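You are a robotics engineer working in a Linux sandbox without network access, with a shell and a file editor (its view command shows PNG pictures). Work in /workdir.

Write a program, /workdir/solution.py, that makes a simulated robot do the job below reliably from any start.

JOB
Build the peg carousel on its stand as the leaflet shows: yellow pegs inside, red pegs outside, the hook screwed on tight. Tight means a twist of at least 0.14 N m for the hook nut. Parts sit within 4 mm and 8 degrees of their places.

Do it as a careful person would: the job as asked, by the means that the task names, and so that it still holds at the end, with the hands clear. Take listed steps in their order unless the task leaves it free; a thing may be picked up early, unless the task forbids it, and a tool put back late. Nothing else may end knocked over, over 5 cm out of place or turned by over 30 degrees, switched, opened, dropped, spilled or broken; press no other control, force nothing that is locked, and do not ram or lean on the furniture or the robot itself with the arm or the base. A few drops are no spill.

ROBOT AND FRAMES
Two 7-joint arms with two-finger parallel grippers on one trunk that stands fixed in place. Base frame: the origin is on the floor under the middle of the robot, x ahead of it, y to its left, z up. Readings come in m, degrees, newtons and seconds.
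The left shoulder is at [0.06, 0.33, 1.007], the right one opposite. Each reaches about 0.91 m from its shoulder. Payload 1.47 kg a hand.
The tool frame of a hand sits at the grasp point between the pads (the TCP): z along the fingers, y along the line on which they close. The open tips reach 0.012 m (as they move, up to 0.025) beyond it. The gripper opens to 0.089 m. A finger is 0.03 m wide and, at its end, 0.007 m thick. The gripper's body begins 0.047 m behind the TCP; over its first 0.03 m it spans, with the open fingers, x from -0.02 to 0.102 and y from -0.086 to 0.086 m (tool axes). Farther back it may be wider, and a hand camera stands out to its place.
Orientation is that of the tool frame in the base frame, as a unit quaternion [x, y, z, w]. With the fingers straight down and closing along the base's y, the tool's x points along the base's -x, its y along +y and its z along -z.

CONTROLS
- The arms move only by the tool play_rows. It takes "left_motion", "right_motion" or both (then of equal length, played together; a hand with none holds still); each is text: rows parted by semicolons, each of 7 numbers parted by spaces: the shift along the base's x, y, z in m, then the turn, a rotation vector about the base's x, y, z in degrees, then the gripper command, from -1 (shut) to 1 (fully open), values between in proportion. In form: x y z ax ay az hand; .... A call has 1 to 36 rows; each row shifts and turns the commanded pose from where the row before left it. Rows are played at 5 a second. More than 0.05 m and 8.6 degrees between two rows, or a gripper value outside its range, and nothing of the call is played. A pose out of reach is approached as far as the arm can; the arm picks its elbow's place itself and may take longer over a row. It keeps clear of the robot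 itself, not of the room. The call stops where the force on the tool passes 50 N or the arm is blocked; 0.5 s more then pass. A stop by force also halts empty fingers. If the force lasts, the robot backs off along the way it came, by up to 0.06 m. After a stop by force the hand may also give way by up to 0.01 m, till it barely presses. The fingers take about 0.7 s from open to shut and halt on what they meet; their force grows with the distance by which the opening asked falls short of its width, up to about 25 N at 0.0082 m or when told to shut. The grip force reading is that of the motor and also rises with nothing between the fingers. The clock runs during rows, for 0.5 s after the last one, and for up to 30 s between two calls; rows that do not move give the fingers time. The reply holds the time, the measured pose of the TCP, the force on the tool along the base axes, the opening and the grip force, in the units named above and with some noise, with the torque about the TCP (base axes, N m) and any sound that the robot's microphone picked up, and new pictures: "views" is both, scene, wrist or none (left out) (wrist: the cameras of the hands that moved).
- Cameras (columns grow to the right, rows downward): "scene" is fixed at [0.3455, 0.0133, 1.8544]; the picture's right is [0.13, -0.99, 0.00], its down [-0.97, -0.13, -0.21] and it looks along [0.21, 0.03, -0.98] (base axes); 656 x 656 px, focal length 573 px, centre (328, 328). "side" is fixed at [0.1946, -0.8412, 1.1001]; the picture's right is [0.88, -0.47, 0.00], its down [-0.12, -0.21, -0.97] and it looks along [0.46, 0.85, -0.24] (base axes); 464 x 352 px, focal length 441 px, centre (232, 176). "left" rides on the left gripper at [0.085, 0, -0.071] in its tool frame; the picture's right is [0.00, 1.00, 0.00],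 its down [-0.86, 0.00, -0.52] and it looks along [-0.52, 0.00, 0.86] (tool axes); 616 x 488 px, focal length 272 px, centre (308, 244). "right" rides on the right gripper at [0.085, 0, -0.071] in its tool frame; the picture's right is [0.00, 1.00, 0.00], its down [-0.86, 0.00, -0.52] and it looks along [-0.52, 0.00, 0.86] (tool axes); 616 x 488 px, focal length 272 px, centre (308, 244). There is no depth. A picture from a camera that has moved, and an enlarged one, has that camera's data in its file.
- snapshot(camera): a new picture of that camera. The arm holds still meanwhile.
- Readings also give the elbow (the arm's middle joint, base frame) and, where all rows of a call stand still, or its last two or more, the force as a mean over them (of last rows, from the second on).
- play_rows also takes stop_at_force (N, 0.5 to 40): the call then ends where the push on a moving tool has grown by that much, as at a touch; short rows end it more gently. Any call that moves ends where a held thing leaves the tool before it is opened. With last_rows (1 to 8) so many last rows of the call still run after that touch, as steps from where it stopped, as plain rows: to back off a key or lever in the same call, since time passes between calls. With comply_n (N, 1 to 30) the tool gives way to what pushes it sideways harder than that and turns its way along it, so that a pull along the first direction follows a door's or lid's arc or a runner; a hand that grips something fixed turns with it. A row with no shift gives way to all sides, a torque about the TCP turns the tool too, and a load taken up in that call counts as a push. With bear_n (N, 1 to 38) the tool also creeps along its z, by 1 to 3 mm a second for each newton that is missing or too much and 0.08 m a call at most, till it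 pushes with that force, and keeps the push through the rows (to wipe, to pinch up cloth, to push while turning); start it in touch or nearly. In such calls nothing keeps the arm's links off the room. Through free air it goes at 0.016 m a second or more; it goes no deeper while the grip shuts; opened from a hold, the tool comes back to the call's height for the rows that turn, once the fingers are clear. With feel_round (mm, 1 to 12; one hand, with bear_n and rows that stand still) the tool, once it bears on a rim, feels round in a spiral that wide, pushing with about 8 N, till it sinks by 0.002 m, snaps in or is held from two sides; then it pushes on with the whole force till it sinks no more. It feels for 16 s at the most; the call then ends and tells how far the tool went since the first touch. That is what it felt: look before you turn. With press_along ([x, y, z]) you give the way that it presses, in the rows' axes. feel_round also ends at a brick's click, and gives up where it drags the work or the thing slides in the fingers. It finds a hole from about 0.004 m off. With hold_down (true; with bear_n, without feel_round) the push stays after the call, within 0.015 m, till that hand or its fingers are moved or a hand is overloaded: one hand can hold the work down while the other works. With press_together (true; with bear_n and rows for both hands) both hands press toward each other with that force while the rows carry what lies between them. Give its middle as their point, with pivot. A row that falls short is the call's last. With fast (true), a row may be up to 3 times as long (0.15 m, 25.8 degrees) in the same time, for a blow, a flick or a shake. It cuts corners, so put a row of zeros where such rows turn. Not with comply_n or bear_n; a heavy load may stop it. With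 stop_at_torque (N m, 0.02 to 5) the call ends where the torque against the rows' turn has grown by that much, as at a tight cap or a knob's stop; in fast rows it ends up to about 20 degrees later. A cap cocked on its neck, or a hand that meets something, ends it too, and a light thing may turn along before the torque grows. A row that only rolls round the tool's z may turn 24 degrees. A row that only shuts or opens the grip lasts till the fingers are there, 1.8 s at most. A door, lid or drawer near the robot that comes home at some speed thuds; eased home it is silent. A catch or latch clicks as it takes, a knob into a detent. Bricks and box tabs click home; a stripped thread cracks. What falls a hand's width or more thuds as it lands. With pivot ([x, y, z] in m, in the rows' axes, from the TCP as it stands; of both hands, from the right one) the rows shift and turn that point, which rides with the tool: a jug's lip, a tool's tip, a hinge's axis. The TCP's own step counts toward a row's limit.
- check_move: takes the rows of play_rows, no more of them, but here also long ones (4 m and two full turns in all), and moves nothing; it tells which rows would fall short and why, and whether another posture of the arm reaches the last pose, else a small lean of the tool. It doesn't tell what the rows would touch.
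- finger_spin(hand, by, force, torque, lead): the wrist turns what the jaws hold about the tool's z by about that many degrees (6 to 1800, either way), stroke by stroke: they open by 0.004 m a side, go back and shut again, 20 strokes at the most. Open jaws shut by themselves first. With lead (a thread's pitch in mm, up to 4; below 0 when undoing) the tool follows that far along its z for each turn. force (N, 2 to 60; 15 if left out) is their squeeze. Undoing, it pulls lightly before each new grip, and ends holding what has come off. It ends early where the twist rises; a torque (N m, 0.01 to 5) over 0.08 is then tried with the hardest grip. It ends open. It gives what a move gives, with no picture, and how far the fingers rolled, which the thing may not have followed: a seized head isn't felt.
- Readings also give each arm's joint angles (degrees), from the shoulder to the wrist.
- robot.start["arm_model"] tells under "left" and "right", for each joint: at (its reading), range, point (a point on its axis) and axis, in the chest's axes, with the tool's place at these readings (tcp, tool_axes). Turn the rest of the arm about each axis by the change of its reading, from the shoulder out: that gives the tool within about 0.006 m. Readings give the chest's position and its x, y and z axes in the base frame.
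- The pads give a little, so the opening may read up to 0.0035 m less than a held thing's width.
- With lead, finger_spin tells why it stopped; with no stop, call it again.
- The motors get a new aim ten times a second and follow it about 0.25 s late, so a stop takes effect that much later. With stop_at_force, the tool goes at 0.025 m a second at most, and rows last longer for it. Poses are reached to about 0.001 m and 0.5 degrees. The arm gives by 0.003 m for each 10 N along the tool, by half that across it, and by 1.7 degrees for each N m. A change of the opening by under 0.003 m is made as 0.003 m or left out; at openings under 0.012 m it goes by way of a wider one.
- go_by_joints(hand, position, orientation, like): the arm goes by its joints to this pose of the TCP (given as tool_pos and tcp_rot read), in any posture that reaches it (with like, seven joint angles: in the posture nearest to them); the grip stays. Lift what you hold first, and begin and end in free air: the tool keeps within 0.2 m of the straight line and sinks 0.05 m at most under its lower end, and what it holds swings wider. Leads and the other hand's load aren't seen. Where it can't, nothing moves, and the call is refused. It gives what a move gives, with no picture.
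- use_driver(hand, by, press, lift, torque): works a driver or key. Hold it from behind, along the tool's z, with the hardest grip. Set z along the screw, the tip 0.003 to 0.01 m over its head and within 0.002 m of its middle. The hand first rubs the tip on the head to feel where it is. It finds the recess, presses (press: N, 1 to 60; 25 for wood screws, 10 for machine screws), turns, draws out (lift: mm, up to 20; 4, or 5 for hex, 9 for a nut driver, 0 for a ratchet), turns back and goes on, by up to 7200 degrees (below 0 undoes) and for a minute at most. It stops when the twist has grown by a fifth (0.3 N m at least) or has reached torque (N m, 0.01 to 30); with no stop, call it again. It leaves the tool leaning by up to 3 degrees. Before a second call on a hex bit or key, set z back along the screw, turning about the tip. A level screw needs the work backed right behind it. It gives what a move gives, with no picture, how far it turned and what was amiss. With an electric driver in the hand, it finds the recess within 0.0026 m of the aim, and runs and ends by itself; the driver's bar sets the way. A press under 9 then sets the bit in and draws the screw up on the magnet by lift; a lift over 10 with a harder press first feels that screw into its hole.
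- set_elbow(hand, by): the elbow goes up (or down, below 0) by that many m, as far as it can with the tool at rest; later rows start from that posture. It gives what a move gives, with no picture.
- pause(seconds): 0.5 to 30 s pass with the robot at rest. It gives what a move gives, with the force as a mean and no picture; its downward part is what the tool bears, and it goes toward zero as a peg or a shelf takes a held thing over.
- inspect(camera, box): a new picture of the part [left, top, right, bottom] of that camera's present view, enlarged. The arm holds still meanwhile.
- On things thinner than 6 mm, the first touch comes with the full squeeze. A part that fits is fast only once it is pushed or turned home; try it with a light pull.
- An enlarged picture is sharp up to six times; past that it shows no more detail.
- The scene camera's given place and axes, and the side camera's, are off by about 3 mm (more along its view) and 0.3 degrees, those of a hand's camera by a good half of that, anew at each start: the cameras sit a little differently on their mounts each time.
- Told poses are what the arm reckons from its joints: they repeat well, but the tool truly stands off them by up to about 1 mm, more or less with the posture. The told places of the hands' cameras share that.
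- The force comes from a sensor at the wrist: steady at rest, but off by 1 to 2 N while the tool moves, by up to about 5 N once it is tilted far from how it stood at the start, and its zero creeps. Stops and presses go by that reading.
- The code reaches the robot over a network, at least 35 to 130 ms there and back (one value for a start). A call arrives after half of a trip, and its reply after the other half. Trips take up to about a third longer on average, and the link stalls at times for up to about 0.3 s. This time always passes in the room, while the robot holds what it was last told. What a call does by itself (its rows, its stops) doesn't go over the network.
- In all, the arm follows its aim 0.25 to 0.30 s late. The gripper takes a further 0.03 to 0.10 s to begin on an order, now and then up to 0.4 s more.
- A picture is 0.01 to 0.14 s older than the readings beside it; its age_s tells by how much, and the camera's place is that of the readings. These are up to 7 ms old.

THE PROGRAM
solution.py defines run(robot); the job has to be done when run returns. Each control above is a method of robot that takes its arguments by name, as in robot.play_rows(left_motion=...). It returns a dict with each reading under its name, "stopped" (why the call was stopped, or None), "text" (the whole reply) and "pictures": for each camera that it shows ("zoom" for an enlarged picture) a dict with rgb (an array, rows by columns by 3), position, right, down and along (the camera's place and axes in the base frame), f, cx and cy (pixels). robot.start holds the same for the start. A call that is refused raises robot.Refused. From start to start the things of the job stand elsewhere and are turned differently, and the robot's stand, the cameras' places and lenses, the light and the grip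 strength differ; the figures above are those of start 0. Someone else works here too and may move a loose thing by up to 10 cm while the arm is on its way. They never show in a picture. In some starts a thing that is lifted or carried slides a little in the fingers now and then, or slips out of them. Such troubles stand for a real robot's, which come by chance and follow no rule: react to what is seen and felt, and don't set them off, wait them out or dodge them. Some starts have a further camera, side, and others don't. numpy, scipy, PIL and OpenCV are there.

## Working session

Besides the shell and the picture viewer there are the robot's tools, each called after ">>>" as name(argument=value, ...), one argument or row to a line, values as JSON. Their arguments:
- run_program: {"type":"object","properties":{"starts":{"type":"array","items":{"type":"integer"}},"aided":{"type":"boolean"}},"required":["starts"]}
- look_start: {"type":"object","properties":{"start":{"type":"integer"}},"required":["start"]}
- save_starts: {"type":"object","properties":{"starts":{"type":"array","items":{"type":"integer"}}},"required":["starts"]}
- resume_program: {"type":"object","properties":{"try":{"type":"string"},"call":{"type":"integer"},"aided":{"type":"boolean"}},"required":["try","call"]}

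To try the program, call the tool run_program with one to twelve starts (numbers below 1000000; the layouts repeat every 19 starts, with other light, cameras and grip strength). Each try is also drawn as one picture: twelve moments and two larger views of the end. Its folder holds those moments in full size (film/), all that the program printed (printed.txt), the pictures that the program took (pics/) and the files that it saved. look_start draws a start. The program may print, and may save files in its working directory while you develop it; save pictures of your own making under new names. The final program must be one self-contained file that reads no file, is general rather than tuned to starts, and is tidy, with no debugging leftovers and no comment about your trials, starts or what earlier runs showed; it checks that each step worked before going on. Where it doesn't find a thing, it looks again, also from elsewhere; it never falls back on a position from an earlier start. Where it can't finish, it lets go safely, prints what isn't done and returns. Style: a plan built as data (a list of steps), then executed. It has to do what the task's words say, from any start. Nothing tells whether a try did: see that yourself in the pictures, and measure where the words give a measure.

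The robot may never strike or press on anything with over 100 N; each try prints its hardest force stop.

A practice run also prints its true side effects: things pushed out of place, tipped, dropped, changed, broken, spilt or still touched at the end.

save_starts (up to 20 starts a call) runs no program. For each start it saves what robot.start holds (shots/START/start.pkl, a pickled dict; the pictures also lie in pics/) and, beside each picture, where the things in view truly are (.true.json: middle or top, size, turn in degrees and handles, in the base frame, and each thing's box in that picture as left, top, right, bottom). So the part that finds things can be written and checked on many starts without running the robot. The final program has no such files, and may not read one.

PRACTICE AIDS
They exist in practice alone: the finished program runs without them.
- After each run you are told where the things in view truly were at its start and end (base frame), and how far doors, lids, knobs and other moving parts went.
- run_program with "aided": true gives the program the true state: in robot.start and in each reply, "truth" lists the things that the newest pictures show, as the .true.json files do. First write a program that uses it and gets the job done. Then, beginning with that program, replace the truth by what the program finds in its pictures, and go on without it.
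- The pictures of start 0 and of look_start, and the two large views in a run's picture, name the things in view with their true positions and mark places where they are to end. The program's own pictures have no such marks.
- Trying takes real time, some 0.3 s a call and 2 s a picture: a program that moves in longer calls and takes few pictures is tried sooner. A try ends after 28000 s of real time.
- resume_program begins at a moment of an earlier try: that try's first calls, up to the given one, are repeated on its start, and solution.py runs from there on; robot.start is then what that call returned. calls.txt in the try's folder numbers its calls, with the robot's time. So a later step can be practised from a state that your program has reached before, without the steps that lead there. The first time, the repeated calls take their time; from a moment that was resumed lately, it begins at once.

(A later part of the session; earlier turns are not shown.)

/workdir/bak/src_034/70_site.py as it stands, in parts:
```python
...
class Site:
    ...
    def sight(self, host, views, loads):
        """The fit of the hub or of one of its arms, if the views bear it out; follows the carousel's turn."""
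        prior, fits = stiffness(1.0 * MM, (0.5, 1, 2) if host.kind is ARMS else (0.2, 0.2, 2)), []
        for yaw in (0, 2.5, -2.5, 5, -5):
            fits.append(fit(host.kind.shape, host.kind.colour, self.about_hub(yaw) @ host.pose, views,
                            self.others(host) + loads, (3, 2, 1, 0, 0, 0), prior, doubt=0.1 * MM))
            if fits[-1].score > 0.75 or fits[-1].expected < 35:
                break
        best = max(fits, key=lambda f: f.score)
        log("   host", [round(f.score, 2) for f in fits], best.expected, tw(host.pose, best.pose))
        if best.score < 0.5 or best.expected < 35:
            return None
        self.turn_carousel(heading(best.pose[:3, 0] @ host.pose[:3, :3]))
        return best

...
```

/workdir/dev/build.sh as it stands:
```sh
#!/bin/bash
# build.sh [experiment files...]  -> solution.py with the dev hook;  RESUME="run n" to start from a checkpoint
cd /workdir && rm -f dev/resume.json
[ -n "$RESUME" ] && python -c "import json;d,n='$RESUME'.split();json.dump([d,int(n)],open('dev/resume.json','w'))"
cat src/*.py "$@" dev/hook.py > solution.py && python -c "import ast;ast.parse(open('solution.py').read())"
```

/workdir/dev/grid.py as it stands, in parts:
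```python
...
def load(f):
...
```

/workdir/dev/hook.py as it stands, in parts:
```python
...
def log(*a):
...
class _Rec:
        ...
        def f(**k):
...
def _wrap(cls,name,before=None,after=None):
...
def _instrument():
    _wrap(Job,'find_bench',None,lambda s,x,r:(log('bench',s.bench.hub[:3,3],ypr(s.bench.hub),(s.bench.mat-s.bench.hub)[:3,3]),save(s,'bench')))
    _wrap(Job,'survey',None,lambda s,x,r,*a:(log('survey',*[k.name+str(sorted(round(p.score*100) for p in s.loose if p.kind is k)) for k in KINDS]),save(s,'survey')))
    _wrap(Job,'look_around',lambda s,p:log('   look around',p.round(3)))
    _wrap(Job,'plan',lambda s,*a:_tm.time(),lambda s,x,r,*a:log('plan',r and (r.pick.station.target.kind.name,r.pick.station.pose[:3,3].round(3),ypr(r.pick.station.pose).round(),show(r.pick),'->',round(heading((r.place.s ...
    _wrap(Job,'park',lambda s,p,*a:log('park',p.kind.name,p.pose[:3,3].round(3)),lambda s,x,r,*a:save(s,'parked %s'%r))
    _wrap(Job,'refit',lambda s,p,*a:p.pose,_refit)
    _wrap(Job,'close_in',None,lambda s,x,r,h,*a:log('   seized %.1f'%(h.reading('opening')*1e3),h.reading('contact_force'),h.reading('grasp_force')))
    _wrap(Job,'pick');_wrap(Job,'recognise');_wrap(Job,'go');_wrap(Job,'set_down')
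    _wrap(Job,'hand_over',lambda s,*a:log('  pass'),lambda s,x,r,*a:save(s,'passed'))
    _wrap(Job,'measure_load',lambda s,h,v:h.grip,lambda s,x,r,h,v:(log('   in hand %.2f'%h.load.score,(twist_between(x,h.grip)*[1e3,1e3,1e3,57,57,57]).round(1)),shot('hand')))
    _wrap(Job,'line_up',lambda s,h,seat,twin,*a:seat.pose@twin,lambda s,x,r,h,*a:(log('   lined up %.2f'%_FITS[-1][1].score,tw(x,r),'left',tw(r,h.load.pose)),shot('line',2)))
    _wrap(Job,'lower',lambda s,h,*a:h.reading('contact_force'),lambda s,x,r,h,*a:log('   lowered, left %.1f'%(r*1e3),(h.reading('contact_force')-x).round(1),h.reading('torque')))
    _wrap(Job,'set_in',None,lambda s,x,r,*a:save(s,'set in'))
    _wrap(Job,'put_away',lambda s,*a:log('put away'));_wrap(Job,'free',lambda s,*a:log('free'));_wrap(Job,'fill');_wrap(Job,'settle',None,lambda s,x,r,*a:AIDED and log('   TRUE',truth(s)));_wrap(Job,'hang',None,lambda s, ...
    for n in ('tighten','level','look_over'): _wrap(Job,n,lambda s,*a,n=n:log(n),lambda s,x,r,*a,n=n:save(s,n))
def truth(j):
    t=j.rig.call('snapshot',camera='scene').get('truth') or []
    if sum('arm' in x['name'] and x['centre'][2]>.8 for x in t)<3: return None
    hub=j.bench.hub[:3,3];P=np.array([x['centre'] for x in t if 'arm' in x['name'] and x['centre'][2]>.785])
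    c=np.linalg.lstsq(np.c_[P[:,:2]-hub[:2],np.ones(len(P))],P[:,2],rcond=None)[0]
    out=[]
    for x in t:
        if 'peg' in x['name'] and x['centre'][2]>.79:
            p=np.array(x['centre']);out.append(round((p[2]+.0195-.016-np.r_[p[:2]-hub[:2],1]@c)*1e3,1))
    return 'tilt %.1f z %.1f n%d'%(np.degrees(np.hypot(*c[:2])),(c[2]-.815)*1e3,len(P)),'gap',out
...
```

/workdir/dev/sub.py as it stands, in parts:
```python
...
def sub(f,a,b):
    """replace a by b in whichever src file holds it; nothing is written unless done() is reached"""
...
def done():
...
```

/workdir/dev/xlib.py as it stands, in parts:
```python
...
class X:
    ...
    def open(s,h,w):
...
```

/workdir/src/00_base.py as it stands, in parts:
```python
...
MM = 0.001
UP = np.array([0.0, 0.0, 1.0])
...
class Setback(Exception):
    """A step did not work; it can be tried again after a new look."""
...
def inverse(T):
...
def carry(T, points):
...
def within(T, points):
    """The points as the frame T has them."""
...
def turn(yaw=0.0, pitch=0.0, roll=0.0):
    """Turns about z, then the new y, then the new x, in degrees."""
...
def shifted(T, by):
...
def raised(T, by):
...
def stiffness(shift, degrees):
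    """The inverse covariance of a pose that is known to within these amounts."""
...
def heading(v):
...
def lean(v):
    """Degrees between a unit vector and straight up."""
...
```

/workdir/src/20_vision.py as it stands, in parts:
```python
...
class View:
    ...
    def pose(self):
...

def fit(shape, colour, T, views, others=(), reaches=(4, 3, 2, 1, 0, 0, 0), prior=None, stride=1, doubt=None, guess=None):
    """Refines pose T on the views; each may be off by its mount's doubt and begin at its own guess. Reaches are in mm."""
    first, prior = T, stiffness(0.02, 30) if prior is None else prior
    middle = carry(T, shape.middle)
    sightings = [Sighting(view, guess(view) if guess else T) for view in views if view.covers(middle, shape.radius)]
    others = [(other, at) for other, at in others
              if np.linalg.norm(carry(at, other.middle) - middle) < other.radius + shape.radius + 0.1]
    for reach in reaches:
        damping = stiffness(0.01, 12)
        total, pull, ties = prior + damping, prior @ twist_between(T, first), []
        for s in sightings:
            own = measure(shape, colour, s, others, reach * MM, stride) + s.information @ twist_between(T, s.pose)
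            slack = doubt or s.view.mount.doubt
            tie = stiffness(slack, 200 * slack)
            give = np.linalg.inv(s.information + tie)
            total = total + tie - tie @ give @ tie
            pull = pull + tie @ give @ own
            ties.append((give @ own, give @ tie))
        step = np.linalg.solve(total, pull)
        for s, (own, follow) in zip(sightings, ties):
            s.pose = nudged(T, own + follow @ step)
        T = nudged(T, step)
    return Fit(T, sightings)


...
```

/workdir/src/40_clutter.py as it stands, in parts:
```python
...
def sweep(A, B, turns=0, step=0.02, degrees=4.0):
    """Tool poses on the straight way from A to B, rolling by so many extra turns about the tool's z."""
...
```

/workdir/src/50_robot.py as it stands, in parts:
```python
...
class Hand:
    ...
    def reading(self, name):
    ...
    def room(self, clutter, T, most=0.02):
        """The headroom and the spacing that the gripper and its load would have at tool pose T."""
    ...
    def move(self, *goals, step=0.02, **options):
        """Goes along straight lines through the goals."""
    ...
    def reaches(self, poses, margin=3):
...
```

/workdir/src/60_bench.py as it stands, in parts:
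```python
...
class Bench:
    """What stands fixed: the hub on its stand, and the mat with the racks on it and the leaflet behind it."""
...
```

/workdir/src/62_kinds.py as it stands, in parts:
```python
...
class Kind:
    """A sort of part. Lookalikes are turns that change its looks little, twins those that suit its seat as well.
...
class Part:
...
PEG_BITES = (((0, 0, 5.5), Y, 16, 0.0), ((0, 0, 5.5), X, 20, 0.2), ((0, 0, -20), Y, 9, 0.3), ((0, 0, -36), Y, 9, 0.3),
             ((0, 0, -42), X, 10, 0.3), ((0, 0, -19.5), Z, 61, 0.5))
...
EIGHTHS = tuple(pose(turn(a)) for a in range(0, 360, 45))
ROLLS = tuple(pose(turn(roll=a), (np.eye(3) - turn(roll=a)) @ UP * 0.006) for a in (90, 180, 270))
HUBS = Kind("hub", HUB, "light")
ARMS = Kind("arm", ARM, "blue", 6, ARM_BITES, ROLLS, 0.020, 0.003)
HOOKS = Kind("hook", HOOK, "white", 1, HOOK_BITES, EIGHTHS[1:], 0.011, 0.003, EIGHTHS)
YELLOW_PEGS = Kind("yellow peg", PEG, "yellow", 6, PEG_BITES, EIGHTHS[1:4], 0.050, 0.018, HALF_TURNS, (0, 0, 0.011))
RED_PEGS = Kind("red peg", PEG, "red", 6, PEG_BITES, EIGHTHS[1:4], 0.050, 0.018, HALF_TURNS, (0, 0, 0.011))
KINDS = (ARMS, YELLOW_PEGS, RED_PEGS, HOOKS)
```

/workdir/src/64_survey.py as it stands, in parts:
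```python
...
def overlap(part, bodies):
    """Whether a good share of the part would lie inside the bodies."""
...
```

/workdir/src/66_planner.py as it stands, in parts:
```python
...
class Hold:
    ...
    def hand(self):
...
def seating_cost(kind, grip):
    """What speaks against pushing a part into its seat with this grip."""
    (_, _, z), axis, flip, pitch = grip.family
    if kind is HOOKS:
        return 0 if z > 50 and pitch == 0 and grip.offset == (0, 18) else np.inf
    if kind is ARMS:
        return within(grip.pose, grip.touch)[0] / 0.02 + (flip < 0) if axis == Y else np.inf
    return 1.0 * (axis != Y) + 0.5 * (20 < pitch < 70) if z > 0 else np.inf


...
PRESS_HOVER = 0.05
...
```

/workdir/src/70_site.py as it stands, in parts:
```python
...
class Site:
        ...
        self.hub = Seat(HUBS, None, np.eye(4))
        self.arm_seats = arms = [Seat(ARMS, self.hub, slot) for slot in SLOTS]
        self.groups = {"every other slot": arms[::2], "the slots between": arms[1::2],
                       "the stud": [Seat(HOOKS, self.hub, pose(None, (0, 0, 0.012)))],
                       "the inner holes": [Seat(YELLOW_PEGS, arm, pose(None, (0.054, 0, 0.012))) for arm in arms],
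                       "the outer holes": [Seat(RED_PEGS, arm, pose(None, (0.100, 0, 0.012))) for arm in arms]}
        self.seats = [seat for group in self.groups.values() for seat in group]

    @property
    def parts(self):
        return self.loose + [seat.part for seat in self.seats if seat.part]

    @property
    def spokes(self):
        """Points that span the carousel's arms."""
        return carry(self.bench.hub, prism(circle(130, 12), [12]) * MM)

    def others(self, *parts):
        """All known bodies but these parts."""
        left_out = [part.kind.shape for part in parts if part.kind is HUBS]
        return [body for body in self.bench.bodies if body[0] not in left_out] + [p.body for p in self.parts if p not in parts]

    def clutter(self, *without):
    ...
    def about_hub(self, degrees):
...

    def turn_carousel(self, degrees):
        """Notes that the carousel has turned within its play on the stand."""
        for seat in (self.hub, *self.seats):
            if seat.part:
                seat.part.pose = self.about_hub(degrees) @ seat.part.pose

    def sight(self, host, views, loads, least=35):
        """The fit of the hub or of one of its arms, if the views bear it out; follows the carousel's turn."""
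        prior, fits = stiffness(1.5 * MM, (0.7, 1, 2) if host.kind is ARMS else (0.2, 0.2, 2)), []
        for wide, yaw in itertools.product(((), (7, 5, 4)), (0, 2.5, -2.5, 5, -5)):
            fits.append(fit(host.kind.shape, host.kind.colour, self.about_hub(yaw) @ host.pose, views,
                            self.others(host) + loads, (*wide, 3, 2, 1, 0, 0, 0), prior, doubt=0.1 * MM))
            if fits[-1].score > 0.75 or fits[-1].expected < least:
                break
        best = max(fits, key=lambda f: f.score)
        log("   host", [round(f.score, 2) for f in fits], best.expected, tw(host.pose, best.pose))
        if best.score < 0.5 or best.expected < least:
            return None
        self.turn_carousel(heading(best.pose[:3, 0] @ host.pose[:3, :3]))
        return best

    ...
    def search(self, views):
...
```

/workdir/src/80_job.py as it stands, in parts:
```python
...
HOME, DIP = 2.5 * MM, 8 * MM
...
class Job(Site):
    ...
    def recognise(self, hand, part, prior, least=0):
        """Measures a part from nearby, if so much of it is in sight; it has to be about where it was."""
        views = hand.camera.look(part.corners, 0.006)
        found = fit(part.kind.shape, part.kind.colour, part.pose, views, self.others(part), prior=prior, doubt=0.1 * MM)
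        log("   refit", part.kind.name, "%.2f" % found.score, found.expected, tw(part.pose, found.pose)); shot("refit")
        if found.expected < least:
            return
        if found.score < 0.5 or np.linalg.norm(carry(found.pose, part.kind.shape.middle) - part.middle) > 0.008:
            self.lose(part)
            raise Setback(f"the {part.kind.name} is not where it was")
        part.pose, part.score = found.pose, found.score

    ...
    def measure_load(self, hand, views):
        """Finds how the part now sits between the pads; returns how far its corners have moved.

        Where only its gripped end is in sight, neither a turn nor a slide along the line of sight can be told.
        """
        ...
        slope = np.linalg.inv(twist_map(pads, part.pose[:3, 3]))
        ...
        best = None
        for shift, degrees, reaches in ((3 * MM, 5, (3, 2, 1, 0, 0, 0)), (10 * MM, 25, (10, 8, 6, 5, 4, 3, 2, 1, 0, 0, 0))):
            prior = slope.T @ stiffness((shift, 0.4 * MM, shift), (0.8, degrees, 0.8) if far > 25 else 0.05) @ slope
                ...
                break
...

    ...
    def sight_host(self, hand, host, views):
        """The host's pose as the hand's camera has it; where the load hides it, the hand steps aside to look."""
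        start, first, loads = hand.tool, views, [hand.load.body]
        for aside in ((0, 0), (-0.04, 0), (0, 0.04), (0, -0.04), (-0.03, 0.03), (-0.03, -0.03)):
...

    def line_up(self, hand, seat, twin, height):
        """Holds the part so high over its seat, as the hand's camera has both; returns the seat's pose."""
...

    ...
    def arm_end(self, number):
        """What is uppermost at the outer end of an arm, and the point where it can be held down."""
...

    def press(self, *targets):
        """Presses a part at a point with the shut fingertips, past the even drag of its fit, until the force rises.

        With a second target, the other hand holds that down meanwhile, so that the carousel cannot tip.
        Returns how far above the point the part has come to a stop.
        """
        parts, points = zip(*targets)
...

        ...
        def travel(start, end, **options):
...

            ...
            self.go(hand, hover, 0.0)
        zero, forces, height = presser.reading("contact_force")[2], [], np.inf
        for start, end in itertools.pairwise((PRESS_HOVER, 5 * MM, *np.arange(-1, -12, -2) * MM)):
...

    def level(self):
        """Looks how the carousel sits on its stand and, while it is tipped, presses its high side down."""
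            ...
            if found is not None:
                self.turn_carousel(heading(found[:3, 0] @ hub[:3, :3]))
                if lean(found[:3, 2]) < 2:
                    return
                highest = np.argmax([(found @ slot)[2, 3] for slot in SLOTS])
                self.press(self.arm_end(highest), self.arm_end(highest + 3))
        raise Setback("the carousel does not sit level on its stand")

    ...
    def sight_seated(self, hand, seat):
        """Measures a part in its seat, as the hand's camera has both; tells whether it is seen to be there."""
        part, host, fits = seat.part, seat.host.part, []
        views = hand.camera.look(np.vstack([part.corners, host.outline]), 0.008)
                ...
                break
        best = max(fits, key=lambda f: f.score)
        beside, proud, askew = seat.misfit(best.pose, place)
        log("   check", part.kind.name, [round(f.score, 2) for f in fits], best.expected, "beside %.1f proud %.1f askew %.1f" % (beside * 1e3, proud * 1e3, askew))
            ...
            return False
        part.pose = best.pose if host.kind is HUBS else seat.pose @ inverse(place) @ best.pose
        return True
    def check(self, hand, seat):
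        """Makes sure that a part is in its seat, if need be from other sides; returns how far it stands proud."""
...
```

```bash
cd /workdir && cat src/64_survey.py
```

```text
# ---------------------------------------------------------------- finding the loose parts

CELL = 2 * MM
SPACE = np.array([(-0.225, -0.525, -0.008), (0.33, 0.525, 0.125)])
TRIAL_TURNS = np.array([turn(yaw) @ R for yaw in (0, 30, 60) for R in Rotation.create_group("O").as_matrix()])


class Chart:
    """One view's masks for one kind: pixels of its colour, those not yet explained, and those that are background."""

    def __init__(self, view, kind, bench):
        def mask(*names):
            return cv2.dilate(np.any([view.colour(name) > 127 for name in names], axis=0).astype(np.uint8), disc)

        size = 2 * int(1.0 * MM * view.f / (view.eye[2] - bench.mat[2, 3])) + 1
        disc = cv2.getStructuringElement(cv2.MORPH_ELLIPSE, (size, size))
        self.view, self.coloured = view, mask(kind.colour)
        self.fresh = self.coloured.copy()
        if kind.colour == "white":
            pixels = np.indices(view.size[::-1] // 4)[::-1].transpose(1, 2, 0) * 4 + 2.0
            table = bench.over_table(view.at_height(pixels, bench.mat[2, 3] - MAT_THICK)).astype(np.uint8)
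            self.coloured = cv2.morphologyEx(self.coloured, cv2.MORPH_OPEN, np.ones((size + 2, size + 2)))
            self.fresh = self.coloured & cv2.resize(table, self.coloured.shape[::-1], interpolation=cv2.INTER_NEAREST)
            self.background = cv2.erode((view.colour("bench") > 127).astype(np.uint8), disc) & ~mask("white")
        else:
            self.background = 1 - mask("blue", "yellow", "red", "glare")

    def tells(self, mask, points, known):
        """Which points this view shows, sharply enough, on the pixels of the mask."""
        pixels, depth = self.view.project(points)
        column, row = np.clip(pixels, 0, self.view.size - 1).astype(int).T
        hit = (mask[row, column] > 0) & (depth < 2 * MM * self.view.f)
        hit[hit] = self.view.shows(points[hit], known)
        return hit


def carve(charts, bench, known):
    """The points over the table that two views have in the colour and none shows as background."""
    origin = bench.mat @ pose(None, SPACE[0])
    nx, ny, nz = ((SPACE[1] - SPACE[0]) / CELL).astype(int)
    votes = np.zeros((nz, nx, ny), np.uint8)
    for chart in charts:
        view = chart.view
        lens = np.array([[view.f, 0, view.centre[0] - 0.5], [0, view.f, view.centre[1] - 0.5], [0, 0, 1]])
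        x, y, z, at = (lens @ (inverse(view.pose) @ origin)[:3]).T
        for level in range(nz if chart.fresh.any() else 0):
            warp = np.column_stack([y * CELL, x * CELL, at + z * CELL * level])
            votes[level] += cv2.warpPerspective(chart.coloured, warp, (ny, nx), flags=cv2.INTER_NEAREST | cv2.WARP_INVERSE_MAP)
    points = carry(origin, np.argwhere(votes >= 2)[:, [1, 2, 0]] * CELL)
    points = points[(points[:, 2] > bench.ground(points)) & ~bench.by_leaflet(points)]
    for chart in charts:
        points = points[~chart.tells(chart.background, points, known)]
    return outside(points, known, 0)


def unexplained(points, charts, known):
    """The points that two views show on coloured pixels which no known thing accounts for."""
    return points[sum(chart.tells(chart.fresh, points, known).astype(int) for chart in charts) >= 2]


def outside(points, bodies, by):
    """The points that are farther than this from all the bodies."""
    for shape, T in bodies:
        local = within(T, points)
        near = np.linalg.norm(local - shape.middle, axis=1) < shape.radius + by
        near[near] = shape.distance(local[near]) < by
        points = points[~near]
    return points


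def lumps(points, least):
    """The connected groups of at least so many points, the largest first."""
    if len(points) < least:
        return []
    cells = tuple(((points - points.min(0)) / (2 * CELL)).astype(int).T)
    filled = np.zeros(np.max(cells, axis=1) + 1, bool)
    filled[cells] = True
    labels = ndimage.label(filled, np.ones((3, 3, 3)))[0][cells]
    sizes = np.bincount(labels)
    return [points[labels == label] for label in np.argsort(-sizes) if sizes[label] >= least]


def distances(points, low, high):
    """How far each cell of a box is from the points."""
    empty = np.ones(((high - low) / CELL).astype(int) + 2, bool)
    empty[tuple(np.round((points[((points > low) & (points < high)).all(1)] - low) / CELL).astype(int).T)] = False
    return ndimage.distance_transform_edt(empty, CELL)


def guesses(kind, lump, solid, bench, count):
    """Distinct poses at which the kind's shape lies best within the carved solid, and near a lump of it."""
    shape = kind.shape
    low, high = lump.min(0) - shape.radius, lump.max(0) + shape.radius
    away = distances(solid, low, high) + 0.3 * np.minimum(distances(lump, low, high), 0.008) * (kind is HOOKS)
    away = ndimage.gaussian_filter(away, 0.6)
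    chart = np.stack([away, *np.gradient(away, CELL)], -1).astype(np.float32)
    model = thinned(shape.cloud, shape.radius / 7)
    centre = model.mean(0)
    seeds = [lump[np.linalg.norm(lump - lump.mean(0), axis=1).argmin()]]
    while len(seeds) < 12:
        distance = cKDTree(seeds).query(lump)[0]
        if distance.max() < 0.6 * shape.radius:
            break
        seeds.append(lump[distance.argmax()])
    R, at = np.tile(TRIAL_TURNS, (len(seeds), 1, 1)), np.repeat(seeds, len(TRIAL_TURNS), axis=0)
    damping = len(model) * 0.02 * np.diag([1, 1, 1] + [0.2 * shape.radius ** 2] * 3)
    for step in range(24):
        arms = (model - centre) @ R.transpose(0, 2, 1)
        index = ((arms + (at - low)[:, None]) / CELL + 0.5).astype(int).transpose(2, 0, 1)
        values = chart.reshape(-1, 4)[np.ravel_multi_index(index, away.shape, mode="clip")]
        cost = np.minimum(values[..., 0], 4 * MM).mean(1)
        slope = np.concatenate([values[..., 1:], np.cross(arms, values[..., 1:])], -1)
        weighted = (slope / np.hypot(1, values[..., :1] / (4 * MM))).transpose(0, 2, 1)
        move = -np.linalg.solve(weighted @ slope + damping, weighted @ values[..., :1])[..., 0]
        R, at = Rotation.from_rotvec(move[:, 3:]).as_matrix() @ R, at + move[:, :3]
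        if step in (7, 15, 23):
            best = np.argsort(cost)[:max(100, len(cost) // 2)]
            R, at, cost = R[best], at[best], cost[best]
    probes = shape.middle + np.diag(np.ptp(shape.corners, axis=0)) / 2
    cost[cKDTree(lump).query(at)[0] > 0.25 * shape.radius] = np.inf
    chosen, twins = [], HALF_TURNS[:1 + (shape is PEG)]
    for T in (pose(r, a - r @ centre) for r, a, c in zip(R, at, cost) if c < min(cost.min() + 0.8 * MM, 2.8 * MM)):
        corners = carry(T, shape.corners)
        alike = (abs(carry(T @ twin, probes) - carry(other, probes)).max() < 4 * MM for other in chosen for twin in twins)
        if len(chosen) < count and (corners[:, 2] > bench.ground(corners) - 6 * MM).all() and not any(alike):
            chosen.append(T)
    return chosen


def best_fit(kind, poses, views, known):
    """The best fit of the kind's shape from several first guesses, and from lookalikes of a middling best."""
    fine = []
    for _ in range(3):
        rough = [fit(kind.shape, kind.colour, T, views, known, (4, 3, 2, 1, 0), stride=3) for T in poses]
        rough.sort(key=lambda f: -f.merit)
        fresh = [fit(kind.shape, kind.colour, f.pose, views, known, (2, 1, 0, 0)) for f in rough[:2]]
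        fine = sorted(fine + fresh, key=lambda f: -f.merit)
        if not fine or fine[0] not in fresh or not 0.25 < fine[0].score < 0.85:
            break
        poses = [fine[0].pose @ other for other in kind.lookalikes]
    return fine[0] if fine else None


def overlap(part, bodies):
    """Whether a good share of the part would lie inside the bodies."""
    points = carry(part.pose, part.kind.shape.cloud)
    return len(outside(points, bodies, 0.5 * MM)) < 0.7 * len(points)


def find_parts(kind, views, bench, known):
    """The parts of a kind that the views show besides the known bodies, the surest first."""
    charts, known, found = [Chart(view, kind, bench) for view in views], list(known), []
    for chart, body in itertools.product(charts, known):
        if body[0] not in (RACKS, MAT):
            chart.view.paint(chart.fresh, body, 0, 2 * MM)
    solid = carve(charts, bench, known)
    waiting = [solid]
    while waiting:
        lump, *others = lumps(unexplained(waiting.pop(), charts, known), 100) or [None]
        waiting += others[::-1]
        best = lump is not None and best_fit(kind, guesses(kind, lump, solid, bench, 8), views, known)
        part = best and Part(kind, best.pose, best.score)
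        if part and part.score > 0.35 and not overlap(part, known):
            found.append(part)
            known.append(part.body)
            for chart in charts:
                chart.view.paint(chart.fresh, part.body, 0, 2 * MM)
            solid, rest = outside(solid, [part.body], 1 * MM), outside(lump, [part.body], 2 * MM)
            waiting += [rest] if len(rest) < len(lump) - 50 else []
    return sorted(found, key=lambda part: -part.score)
```

```bash
cd /workdir && python - <<'E'
import re,glob,numpy as np
for d in sorted(glob.glob('runs/036_*')+glob.glob('runs/034_*')):
    S=[]
    for l in open(d+'/diag.txt'):
        m=re.search(r'^\[(\d+) .*host \[(.*?)\] (\d+) \[(.*)\]',l)
        if m:
            s=max(map(float,re.findall(r'\d\.\d+',m[2])));S.append((int(m[1]),s,int(m[3]),np.array(m[4].split(),float)))
    print(d[5:],len(S),'low:',[(n,s,e) for n,s,e,_ in S if s<0.6 and e>=35][:14],'hid',sum(e<35 for _,_,e,_ in S))
    G=np.array([t for n,s,e,t in S if s>.6 and e>=35]);print('    xy50/90/max',np.percentile(np.hypot(G[:,0],G[:,1]),[50,90,100]).round(1))
E
```

```text
034_start1 6 low: [] hid 1
    xy50/90/max [1.9 2.3 2.5]
034_start3 42 low: [(622, 0.49, 239), (624, 0.51, 227), (634, 0.45, 219), (769, 0.45, 174), (789, 0.38, 169), (801, 0.44, 142)] hid 4
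    xy50/90/max [1.  1.9 2.2]
034_start4 55 low: [(542, 0.27, 242), (544, 0.43, 225), (546, 0.42, 226), (548, 0.37, 242), (550, 0.35, 249), (595, 0.49, 234), (597, 0.55, 245), (610, 0.55, 217), (673, 0.3, 240), (688, 0.46, 220), (819, 0.47, 169), (821, 0.26, 174), (823, 0.32, 172), (825, 0.32, 186)] hid 6
    xy50/90/max [0.9 1.6 2.4]
034_start5 23 low: [(450, 0.1, 130), (452, 0.06, 46), (454, 0.21, 80), (456, 0.2, 51), (692, 0.12, 91), (694, 0.1, 89), (696, 0.2, 107), (698, 0.15, 94), (861, 0.21, 63), (863, 0.09, 105), (865, 0.15, 129), (867, 0.15, 131)] hid 2
    xy50/90/max [1.1 1.5 1.6]
036_start1 37 low: [] hid 2
    xy50/90/max [2.1 3.2 3.6]
036_start16 37 low: [] hid 3
    xy50/90/max [4.  5.3 5.5]
036_start17 33 low: [] hid 2
    xy50/90/max [1.3 1.9 2.4]
036_start7 27 low: [(227, 0.2, 35), (229, 0.15, 68), (231, 0.17, 67), (233, 0.19, 89), (235, 0.18, 91), (448, 0.22, 144), (450, 0.25, 153), (452, 0.55, 162), (590, 0.3, 141), (592, 0.34, 152), (594, 0.18, 159), (596, 0.17, 167), (596, 0.3, 141), (689, 0.09, 84)] hid 6
    xy50/90/max [0.7 1.  1.1]
```

```bash
cd /workdir && ls runs/036_start1 | head -20; ls runs/036_start1/pics | head -5; ls runs/036_start1/pics | grep true | wc -l; grep "host" runs/036_start1/diag.txt | cut -c1-110 | sed 's/  */ /g' | awk 'NR%3==1'; cat dev/common.py | head -50
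```

```text
calls.txt
ck
diag.txt
film
film.png
fits
log.pk
pics
printed.txt
solution.py
000_left.json
000_left.png
000_right.json
000_right.png
000_scene.json
0
[194 329] host [0.96] 168 [-1.3 -1. -1.5 -0. 0.1 -0. ]
[242 404] host [0.77] 30 [-1.2 -1.3 -0.9 -0. -0. 0.4]
[272 449] host [0.8] 127 [-1.7 -2.1 -0.8 -0. -0. -0. ]
[443 715] host [0.33] 34 [-0.4 -0.7 -0.4 -0. 0. -0. ]
[530 916] host [0.9] 202 [ 1.1 -1.9 -0.6 0.5 0.6 -0. ]
[569 981] host [0.8] 149 [-2. -0.1 -1. -0.4 -0.2 -0.5]
[609 1042] host [0.83] 202 [-1.5 -0.4 -0.3 0.3 0.5 0. ]
[834 1395] host [0.92] 235 [-2. -0. 0.3 -0.5 1. 0.6]
[879 1461] host [0.16, 0.09, 0.81] 221 [-0.1 -3.2 0.1 -0.4 1.1 -0.3]
[1092 1807] host [0.74, 0.14, 0.23, 0.04, 0.07, 0.77] 194 [-1.9 -0.9 0. 0.3 0.4 0.3]
[1132 1877] host [0.53, 0.15, 0.16, 0.09, 0.16, 0.87] 150 [ 3. -1.2 -0.7 -0.5 0.5 -0.1]
[1180 1977] host [0.88] 160 [-1.7 0.3 0.4 -0.4 0.6 0.8]
[1219 2041] host [0.75, 0.08, 0.27, 0.02, 0.1, 0.75, 0.75, 0.75, 0.76] 167 [ 0.4 -1.2 0. 0.1 -0. 0. ]
import sys,glob,json,pickle,os,time
for _f in sorted(glob.glob('/workdir/src/*.py')): exec(compile(open(_f).read(),_f,'exec'))
sys.path.insert(0,'/workdir/dev')
from mont import montage
np.set_printoptions(precision=4,suppress=True,linewidth=170)
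def picture(f):
    j=json.load(open(f[:-4]+'.json'));j['rgb']=cv2.imread(f)[...,::-1].copy();return j
def draw(view,items,sc=1,im=None):
    im=cv2.resize(view.rgb[...,::-1].astype('u1'),None,fx=sc,fy=sc,interpolation=cv2.INTER_CUBIC) if im is None else im
    for shape,T,*rest in items:
        w,n,o=visible_edges(shape,T,view,rest[0] if rest else (),1)
        for p,k in zip(view.project(w)[0],o): cv2.circle(im,tuple(((p*sc-.5)*16).astype(int)),12,(0,255,0) if k else (255,0,255),-1,cv2.LINE_AA,4)
    return im
def ypr(T): return np.round(Rotation.from_matrix(T[:3,:3]).as_euler('ZYX',degrees=True),2)
def readlog(d):
    L=[];f=open(d+'/log.pk','rb')
    while True:
        try: L.append(pickle.load(f))
        except EOFError: return L
class Fake:
    class Refused(Exception): pass
    def __init__(s,start): s.start=start
def decode(p): return dict(p,rgb=cv2.imdecode(p['rgb'],1))
def load_views(d,lo=0,hi=10**9):
    L=readlog(d);rig=Rig(Fake(L[0][3]));V=[]
    for n,name,k,rep,t in L[1:]:
        if n>hi: break
        rig.readings.update(rep)
        if name=='inspect' and n>=lo:
            cam=rig.scene if k['camera']=='scene' else rig.hands[k['camera']].camera
            v=View(decode(rep['pictures']['zoom']),cam.mount,rig.blockers(cam.name));v.cam=cam.name;v.n=n;v.zoom=v.f/cam.first['f'];V.append(v)
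    return rig,V
_h=open('/workdir/dev/hook.py').read()
exec(_h[_h.index('def tw('):_h.index('def save(')]+_h[_h.index('def restore('):_h.index('def _wrap(')])
def job_at(run,n):
    d=glob.glob('/workdir/runs/'+run+'*')[0];L=readlog(d);j=Job(Fake(L[0][3]))
    for m,name,k,rep,t in L[1:]:
        if m<=n: j.rig.readings.update(rep)
    c=max(int(os.path.basename(f)[:-3]) for f in glob.glob(d+'/ck/*') if int(os.path.basename(f)[:-3])<=n)
    restore(j,pickle.load(open(d+'/ck/%d.pk'%c,'rb')));return j
class Replay:
    """returns the logged replies in order, whatever is asked"""
    class Refused(Exception): pass
    def __init__(s,run,first=1):
        s.L=readlog(glob.glob('/workdir/runs/'+run)[0]);s.start=s.L[0][3];s.k=first
    def __getattr__(s,name):
        def f(**k):
            while s.L[s.k][1]!=name and name in('inspect',) or name=='inspect' and s.L[s.k][2]['camera']!=k['camera']: s.k+=1
            if s.L[s.k][1]!=name: return {'stopped':None}
            rep=dict(s.L[s.k][3]);s.k+=1
```

```bash
cd /workdir && cp -r src bak/src_036 && cat > dev/e37.py <<'E'
exec(open('dev/sub.py').read())
sub('20','''    @property
    def merit(self):''','''    @property
    def sure(self):
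        return self.score > 0.5 and self.expected >= 35

    @property
    def merit(self):''')
# site
sub('70','''    def turn_carousel(self, degrees):
        """Notes that the carousel has turned within its play on the stand."""
        for seat in (self.hub, *self.seats):
            if seat.part:
                seat.part.pose = self.about_hub(degrees) @ seat.part.pose

    def sight(self, host, views, loads, least=35):
        """The fit of the hub or of one of its arms, if the views bear it out; follows the carousel's turn."""
''','''    def follow(self, part, found):
        """Notes how the carousel has turned on its stand, or shifted by more than a camera errs, from one part of it."""
        shift = (found - part.pose)[:3, 3] * (1, 1, 0)
        shift *= part.kind is HUBS and np.linalg.norm(shift) > 3 * MM
        moved = shifted(self.about_hub(heading(found[:3, 0] @ part.pose[:3, :3])), shift)
        self.bench = Bench(shifted(self.bench.hub, shift), self.bench.mat)
        for seat in (self.hub, *self.seats):
            if seat.part:
                seat.part.pose = moved @ seat.part.pose

    def sight(self, host, views, loads):
        """The fit of the hub or of one of its arms; if it is sure, the carousel is taken to be where it shows it."""
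''')
sub('70','fits[-1].expected < least:','fits[-1].expected < 35:')
sub('70','''        if best.score < 0.5 or best.expected < least:
            return None
        self.turn_carousel(heading(best.pose[:3, 0] @ host.pose[:3, :3]))
        return best''','''        if best.sure:
            self.follow(host, best.pose)
        return best''')
# robot
sub('50','''        for _ in range(3):
            if np.linalg.norm((self.tool - goal)[:2, 3]) > 0.7 * MM:
                self.play([goal])''','''        for _ in range(3):
            left = np.linalg.norm((self.tool - goal)[:2, 3])
            if left > 5 * MM:
                raise Setback(f"the {self.name} hand does not get to its place")
            if left > 0.7 * MM:
                self.play([goal])''')
# kinds, planner
sub('62','''HUBS = Kind(''','''PEG_TURNS = (*EIGHTHS[1:4], *(pose(turn(a, 0, 180), UP * -0.039) for a in (0, 90)))
HUBS = Kind(''')
sub('62','"yellow", 6, PEG_BITES, EIGHTHS[1:4],','"yellow", 6, PEG_BITES, PEG_TURNS,')
sub('62','"red", 6, PEG_BITES, EIGHTHS[1:4],','"red", 6, PEG_BITES, PEG_TURNS,')
sub('66','return within(grip.pose, grip.touch)[0] / 0.02 + (flip < 0) if axis == Y else np.inf','return max(0, within(grip.pose, grip.touch)[0] / 0.009 - 1) + 2 * (flip < 0) if axis == Y else np.inf')
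# job
sub('80','''CANTS = ''','''ASIDES = np.array([(-40, 0), (0, 40), (0, -40), (0, 0), (-30, 30), (-30, -30)]) * MM
PUSHES = 4, 7, 11
CANTS = ''')
sub('80','''        found = fit(part.kind.shape, part.kind.colour, part.pose, views, self.others(part), prior=prior, doubt=0.1 * MM)
''','''        found, leeway = fit(part.kind.shape, part.kind.colour, part.pose, views, self.others(part), prior=prior, doubt=0.1 * MM), 0.008
        if found.score < 0.7:
            wide = fit(part.kind.shape, part.kind.colour, part.pose, views, self.others(part), WIDE, prior / 16, doubt=0.1 * MM)
            if wide.sure and wide.score > max(0.7, found.score + 0.1) and not overlap(Part(part.kind, wide.pose), self.others(part)):
                found, leeway = wide, 0.015
''')
sub('80','- part.middle) > 0.008:','- part.middle) > leeway:')
sub('20','''def fit(shape, colour''','''WIDE = 10, 8, 6, 5, 4, 3, 2, 1, 0, 0, 0


def fit(shape, colour''')
sub('80','(10 * MM, 25, (10, 8, 6, 5, 4, 3, 2, 1, 0, 0, 0))','(10 * MM, 25, WIDE)')
s=open('src/80_job.py').read()
a=s.index('        start, first, loads = hand.tool, views');b=s.index('    def line_up(')
sub('80',s[a:b],'''        above, clutter, fits = raised(hand.tool, 0.03), self.clutter(), [self.sight(host, views, [hand.load.body])]
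        for look in (shifted(above, above[:3, :2] @ aside * (1, 1, 0)) for aside in ASIDES):
            path = sweep(above, look, step=0.008)
            if not fits[-1].sure and hand.reaches([above, *path]).all() and all(hand.room(clutter, T).min() > 6 * MM for T in path):
                hand.move(above)
                hand.move(look)
                fits.append(self.sight(host, hand.camera.look(host.outline, 0.005), [hand.load.body]))
                hand.move(above)
        best = max(fits, key=lambda f: (f.sure, f.expected))
        if best.score > 0.5 and best.expected > 12:
            return best.pose
        if host.kind is ARMS or best.expected >= 35:
            raise Setback(f"the {host.kind.name} is not where it was")
        return host.pose

''')
sub('80','''    def press(self, *targets):
        """Presses a part at a point with the shut fingertips, past the even drag of its fit, until the force rises.

        With a second target, the other hand holds that down meanwhile, so that the carousel cannot tip.
        Returns how far above the point the part has come to a stop.
''','''    def press(self, push, *targets):
        """Presses a part at a point with the shut fingertips, with this push and clearly more than the drag of its fit.

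        With a second target, the other hand holds that down meanwhile, so that the carousel cannot tip.
        Returns the hand that has pressed.
''')
s=open('src/80_job.py').read()
a=s.index('        zero, forces, height = presser');b=s.index('    def level(')
sub('80',s[a:b],'''        zero, forces = presser.reading("contact_force")[2], []
        for start, end in itertools.pairwise((PRESS_HOVER, *np.arange(-1, -18, -2) * MM)):
            stopped = travel(start, end, stop_at_force=20)
            forces.append(presser.reading("contact_force")[2] - zero)
            if stopped or forces[-1] > max(push, forces[0] + 2):
                break
        log("   press", end * 1e3, [((h.tool - T)[2, 3] * 1e3).round(1).item() for h, T in tools.items()], np.round(forces, 1))
        travel(end, PRESS_HOVER)
        return presser

    def settle(self, hand, seat):
        """Presses a part in its seat, harder each time, until it is seen to be home; an arm may be so without."""
        proud = self.check(hand, seat)
        for push in PUSHES:
            if proud > HOME or seat.kind is not ARMS and push == PUSHES[0]:
                counter = [] if seat.kind is ARMS else [self.arm_end(self.arm_seats.index(seat.host) + 3)]
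                proud = self.check(self.press(push, (seat.part, carry(seat.pose, seat.kind.crown)), *counter), seat)
        if proud > HOME + MM:
            raise Setback(f"a {seat.kind.name} does not go home")
        seat.part.pose, seat.home = pose(turn(heading(seat.part.pose[:, 0])), seat.pose[:3, 3]), True

''')
sub('80','''                self.turn_carousel(heading(found[:3, 0] @ hub[:3, :3]))
                if lean(found[:3, 2]) < 2:
                    return
''','''                if lean(found[:3, 2]) < 2:
                    return self.follow(self.hub.part, found)
                self.follow(self.hub.part, pose(found[:3, :3], hub[:3, 3]))
''')
sub('80','self.press(self.arm_end(highest), self.arm_end(highest + 3))','self.press(PUSHES[0], self.arm_end(highest), self.arm_end(highest + 3))')
s=open('src/80_job.py').read()
a=s.index('        part, host, fits = seat.part, seat.host.part, []');b=s.index('        best = max(fits, key=lambda f: f.score)\n        beside')
sub('80',s[a:b],'''        part, host = seat.part, seat.host.part
        views = hand.camera.look(np.vstack([part.corners, host.outline]), 0.008)
        seen = self.sight(host, views, [])
        place, play = (seen.pose @ seat.offset, 0.5 * MM) if seen.sure else (seat.pose, 1.5 * MM)
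        fits = [fit(part.kind.shape, part.kind.colour, pose(part.pose[:3, :3], place[:3, 3] + UP * height * MM), views, self.others(part),
                    WIDE[3 + seen.sure:], stiffness((play, play, 4 * MM), 2), doubt=0.1 * MM) for height in (0, 5, 10, 15)]
''')
sub('80','part.pose = best.pose if host.kind is HUBS else seat.pose @ inverse(place) @ best.pose','part.pose = seat.pose @ inverse(place) @ best.pose')
sub('dev/hook.py',''';_wrap(Job,'press',None,lambda s,x,r,*a:log('   pressed to %.1f'%(r*1e3)))''','')
sub('dev/hook.py','''round((p[2]+.0195-.016-np.r_[p[:2]-hub[:2],1]@c)*1e3,1))''','''round(float(p[2]+.0195-.016-np.r_[p[:2]-hub[:2],1]@c)*1e3,1))''')
done()
E
python dev/e37.py && grep -n "turn_carousel" src/* ; dev/build.sh && echo built; sed -n 1,44p src/12_bodies.py
```

```text
edited ['20_vision.py', '70_site.py', '50_robot.py', '62_kinds.py', '66_planner.py', '80_job.py', 'hook.py']
built


def finger_tip(opening):
    """How far the fingertips reach beyond the TCP at this opening, both in mm."""
    return np.sqrt(57.7 ** 2 - (opening / 2 - 8) ** 2) - 32.7


@lru_cache(None)
def gripper_shape(opening, whole=True):
    """The gripper in its tool frame at an opening in whole mm; if not whole, only what its camera sees."""
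    out = min(50, 86 - opening / 2)
    linkage = [(x, y, z) for x in (-8, 8) for y, z in ((4, -45), (17, -45), (30, -60), (out, -72), (out, -105), (4, -105))]
    finger = [box((-15, 15), (0, 7), (-38, 0)), box((-8, 8), (1, 13), (-45, -12)), box((-14, 14), (0, 17), (-51, -37)),
              np.array(linkage, float)]
    pieces = [(piece + (0, opening / 2, finger_tip(opening))) * (1, side, 1) for piece in finger for side in (1, -1)]
    pieces.append(np.vstack([box((-20, 29), (-50, 50), [-45]), box((-37, 37), (-50, 50), [-150])]))
    if whole:
        pieces += [box((-57, -30), (-18, 18), (-124, -79)), box((72, 112), (-22, 22), (-104, -60)),
                   np.vstack([box((75, 95), (-12, 12), [-85]), box([30], (-12, 12), (-135, -105))]),
                   lathe([(44, -150), (56, -290)], 8)]
    return Shape(pieces, 4.0)


def pads_shape():
    """The ends of the wide open fingers, as the hand's camera sees them."""
    shape = Shape([box((-14, 16), (44.45 * side, 51 * side), (-26, 10)) for side in (1, -1)], 1.0)
    shape.edges = tuple(column[shape.edges[0][:, 2] > -0.01] for column in shape.edges)
    return shape


def racks_shape(rails=(10.5, 291.5, 29.5, 128.0, 6.1, 25.5), blocks=(-28.0, -268.0, 58.2, 95.3, 13.0, 19.5)):
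    """The two rails for the arms and the three blocks for the pegs, from the middle of the mat's top."""
    return Shape([box((x + k * apart - half, x + k * apart + half), (y - long, y + long), (0, high))
                  for (x, y, apart, long, half, high), ks in ((rails, (-1, 1)), (blocks, (-1, 0, 1))) for k in ks], 2.5)


def hub_face(points):
    """Which points, in the hub's frame, are on its top face and not in a slot."""
    angle = (np.arctan2(points[:, 1], points[:, 0]) + np.pi / 6) % (np.pi / 3) - np.pi / 6
    out, beside = np.hypot(points[:, 0], points[:, 1]) / MM * (np.cos(angle), abs(np.sin(angle)))
    return (np.hypot(out, beside) < 34) & ((abs(out - 22) > 6.4) | (beside > 4.9))


ARM, PEG, HOOK, HUB, RACKS, PADS = arm_shape(), peg_shape(), hook_shape(), hub_shape(), racks_shape(), pads_shape()
```

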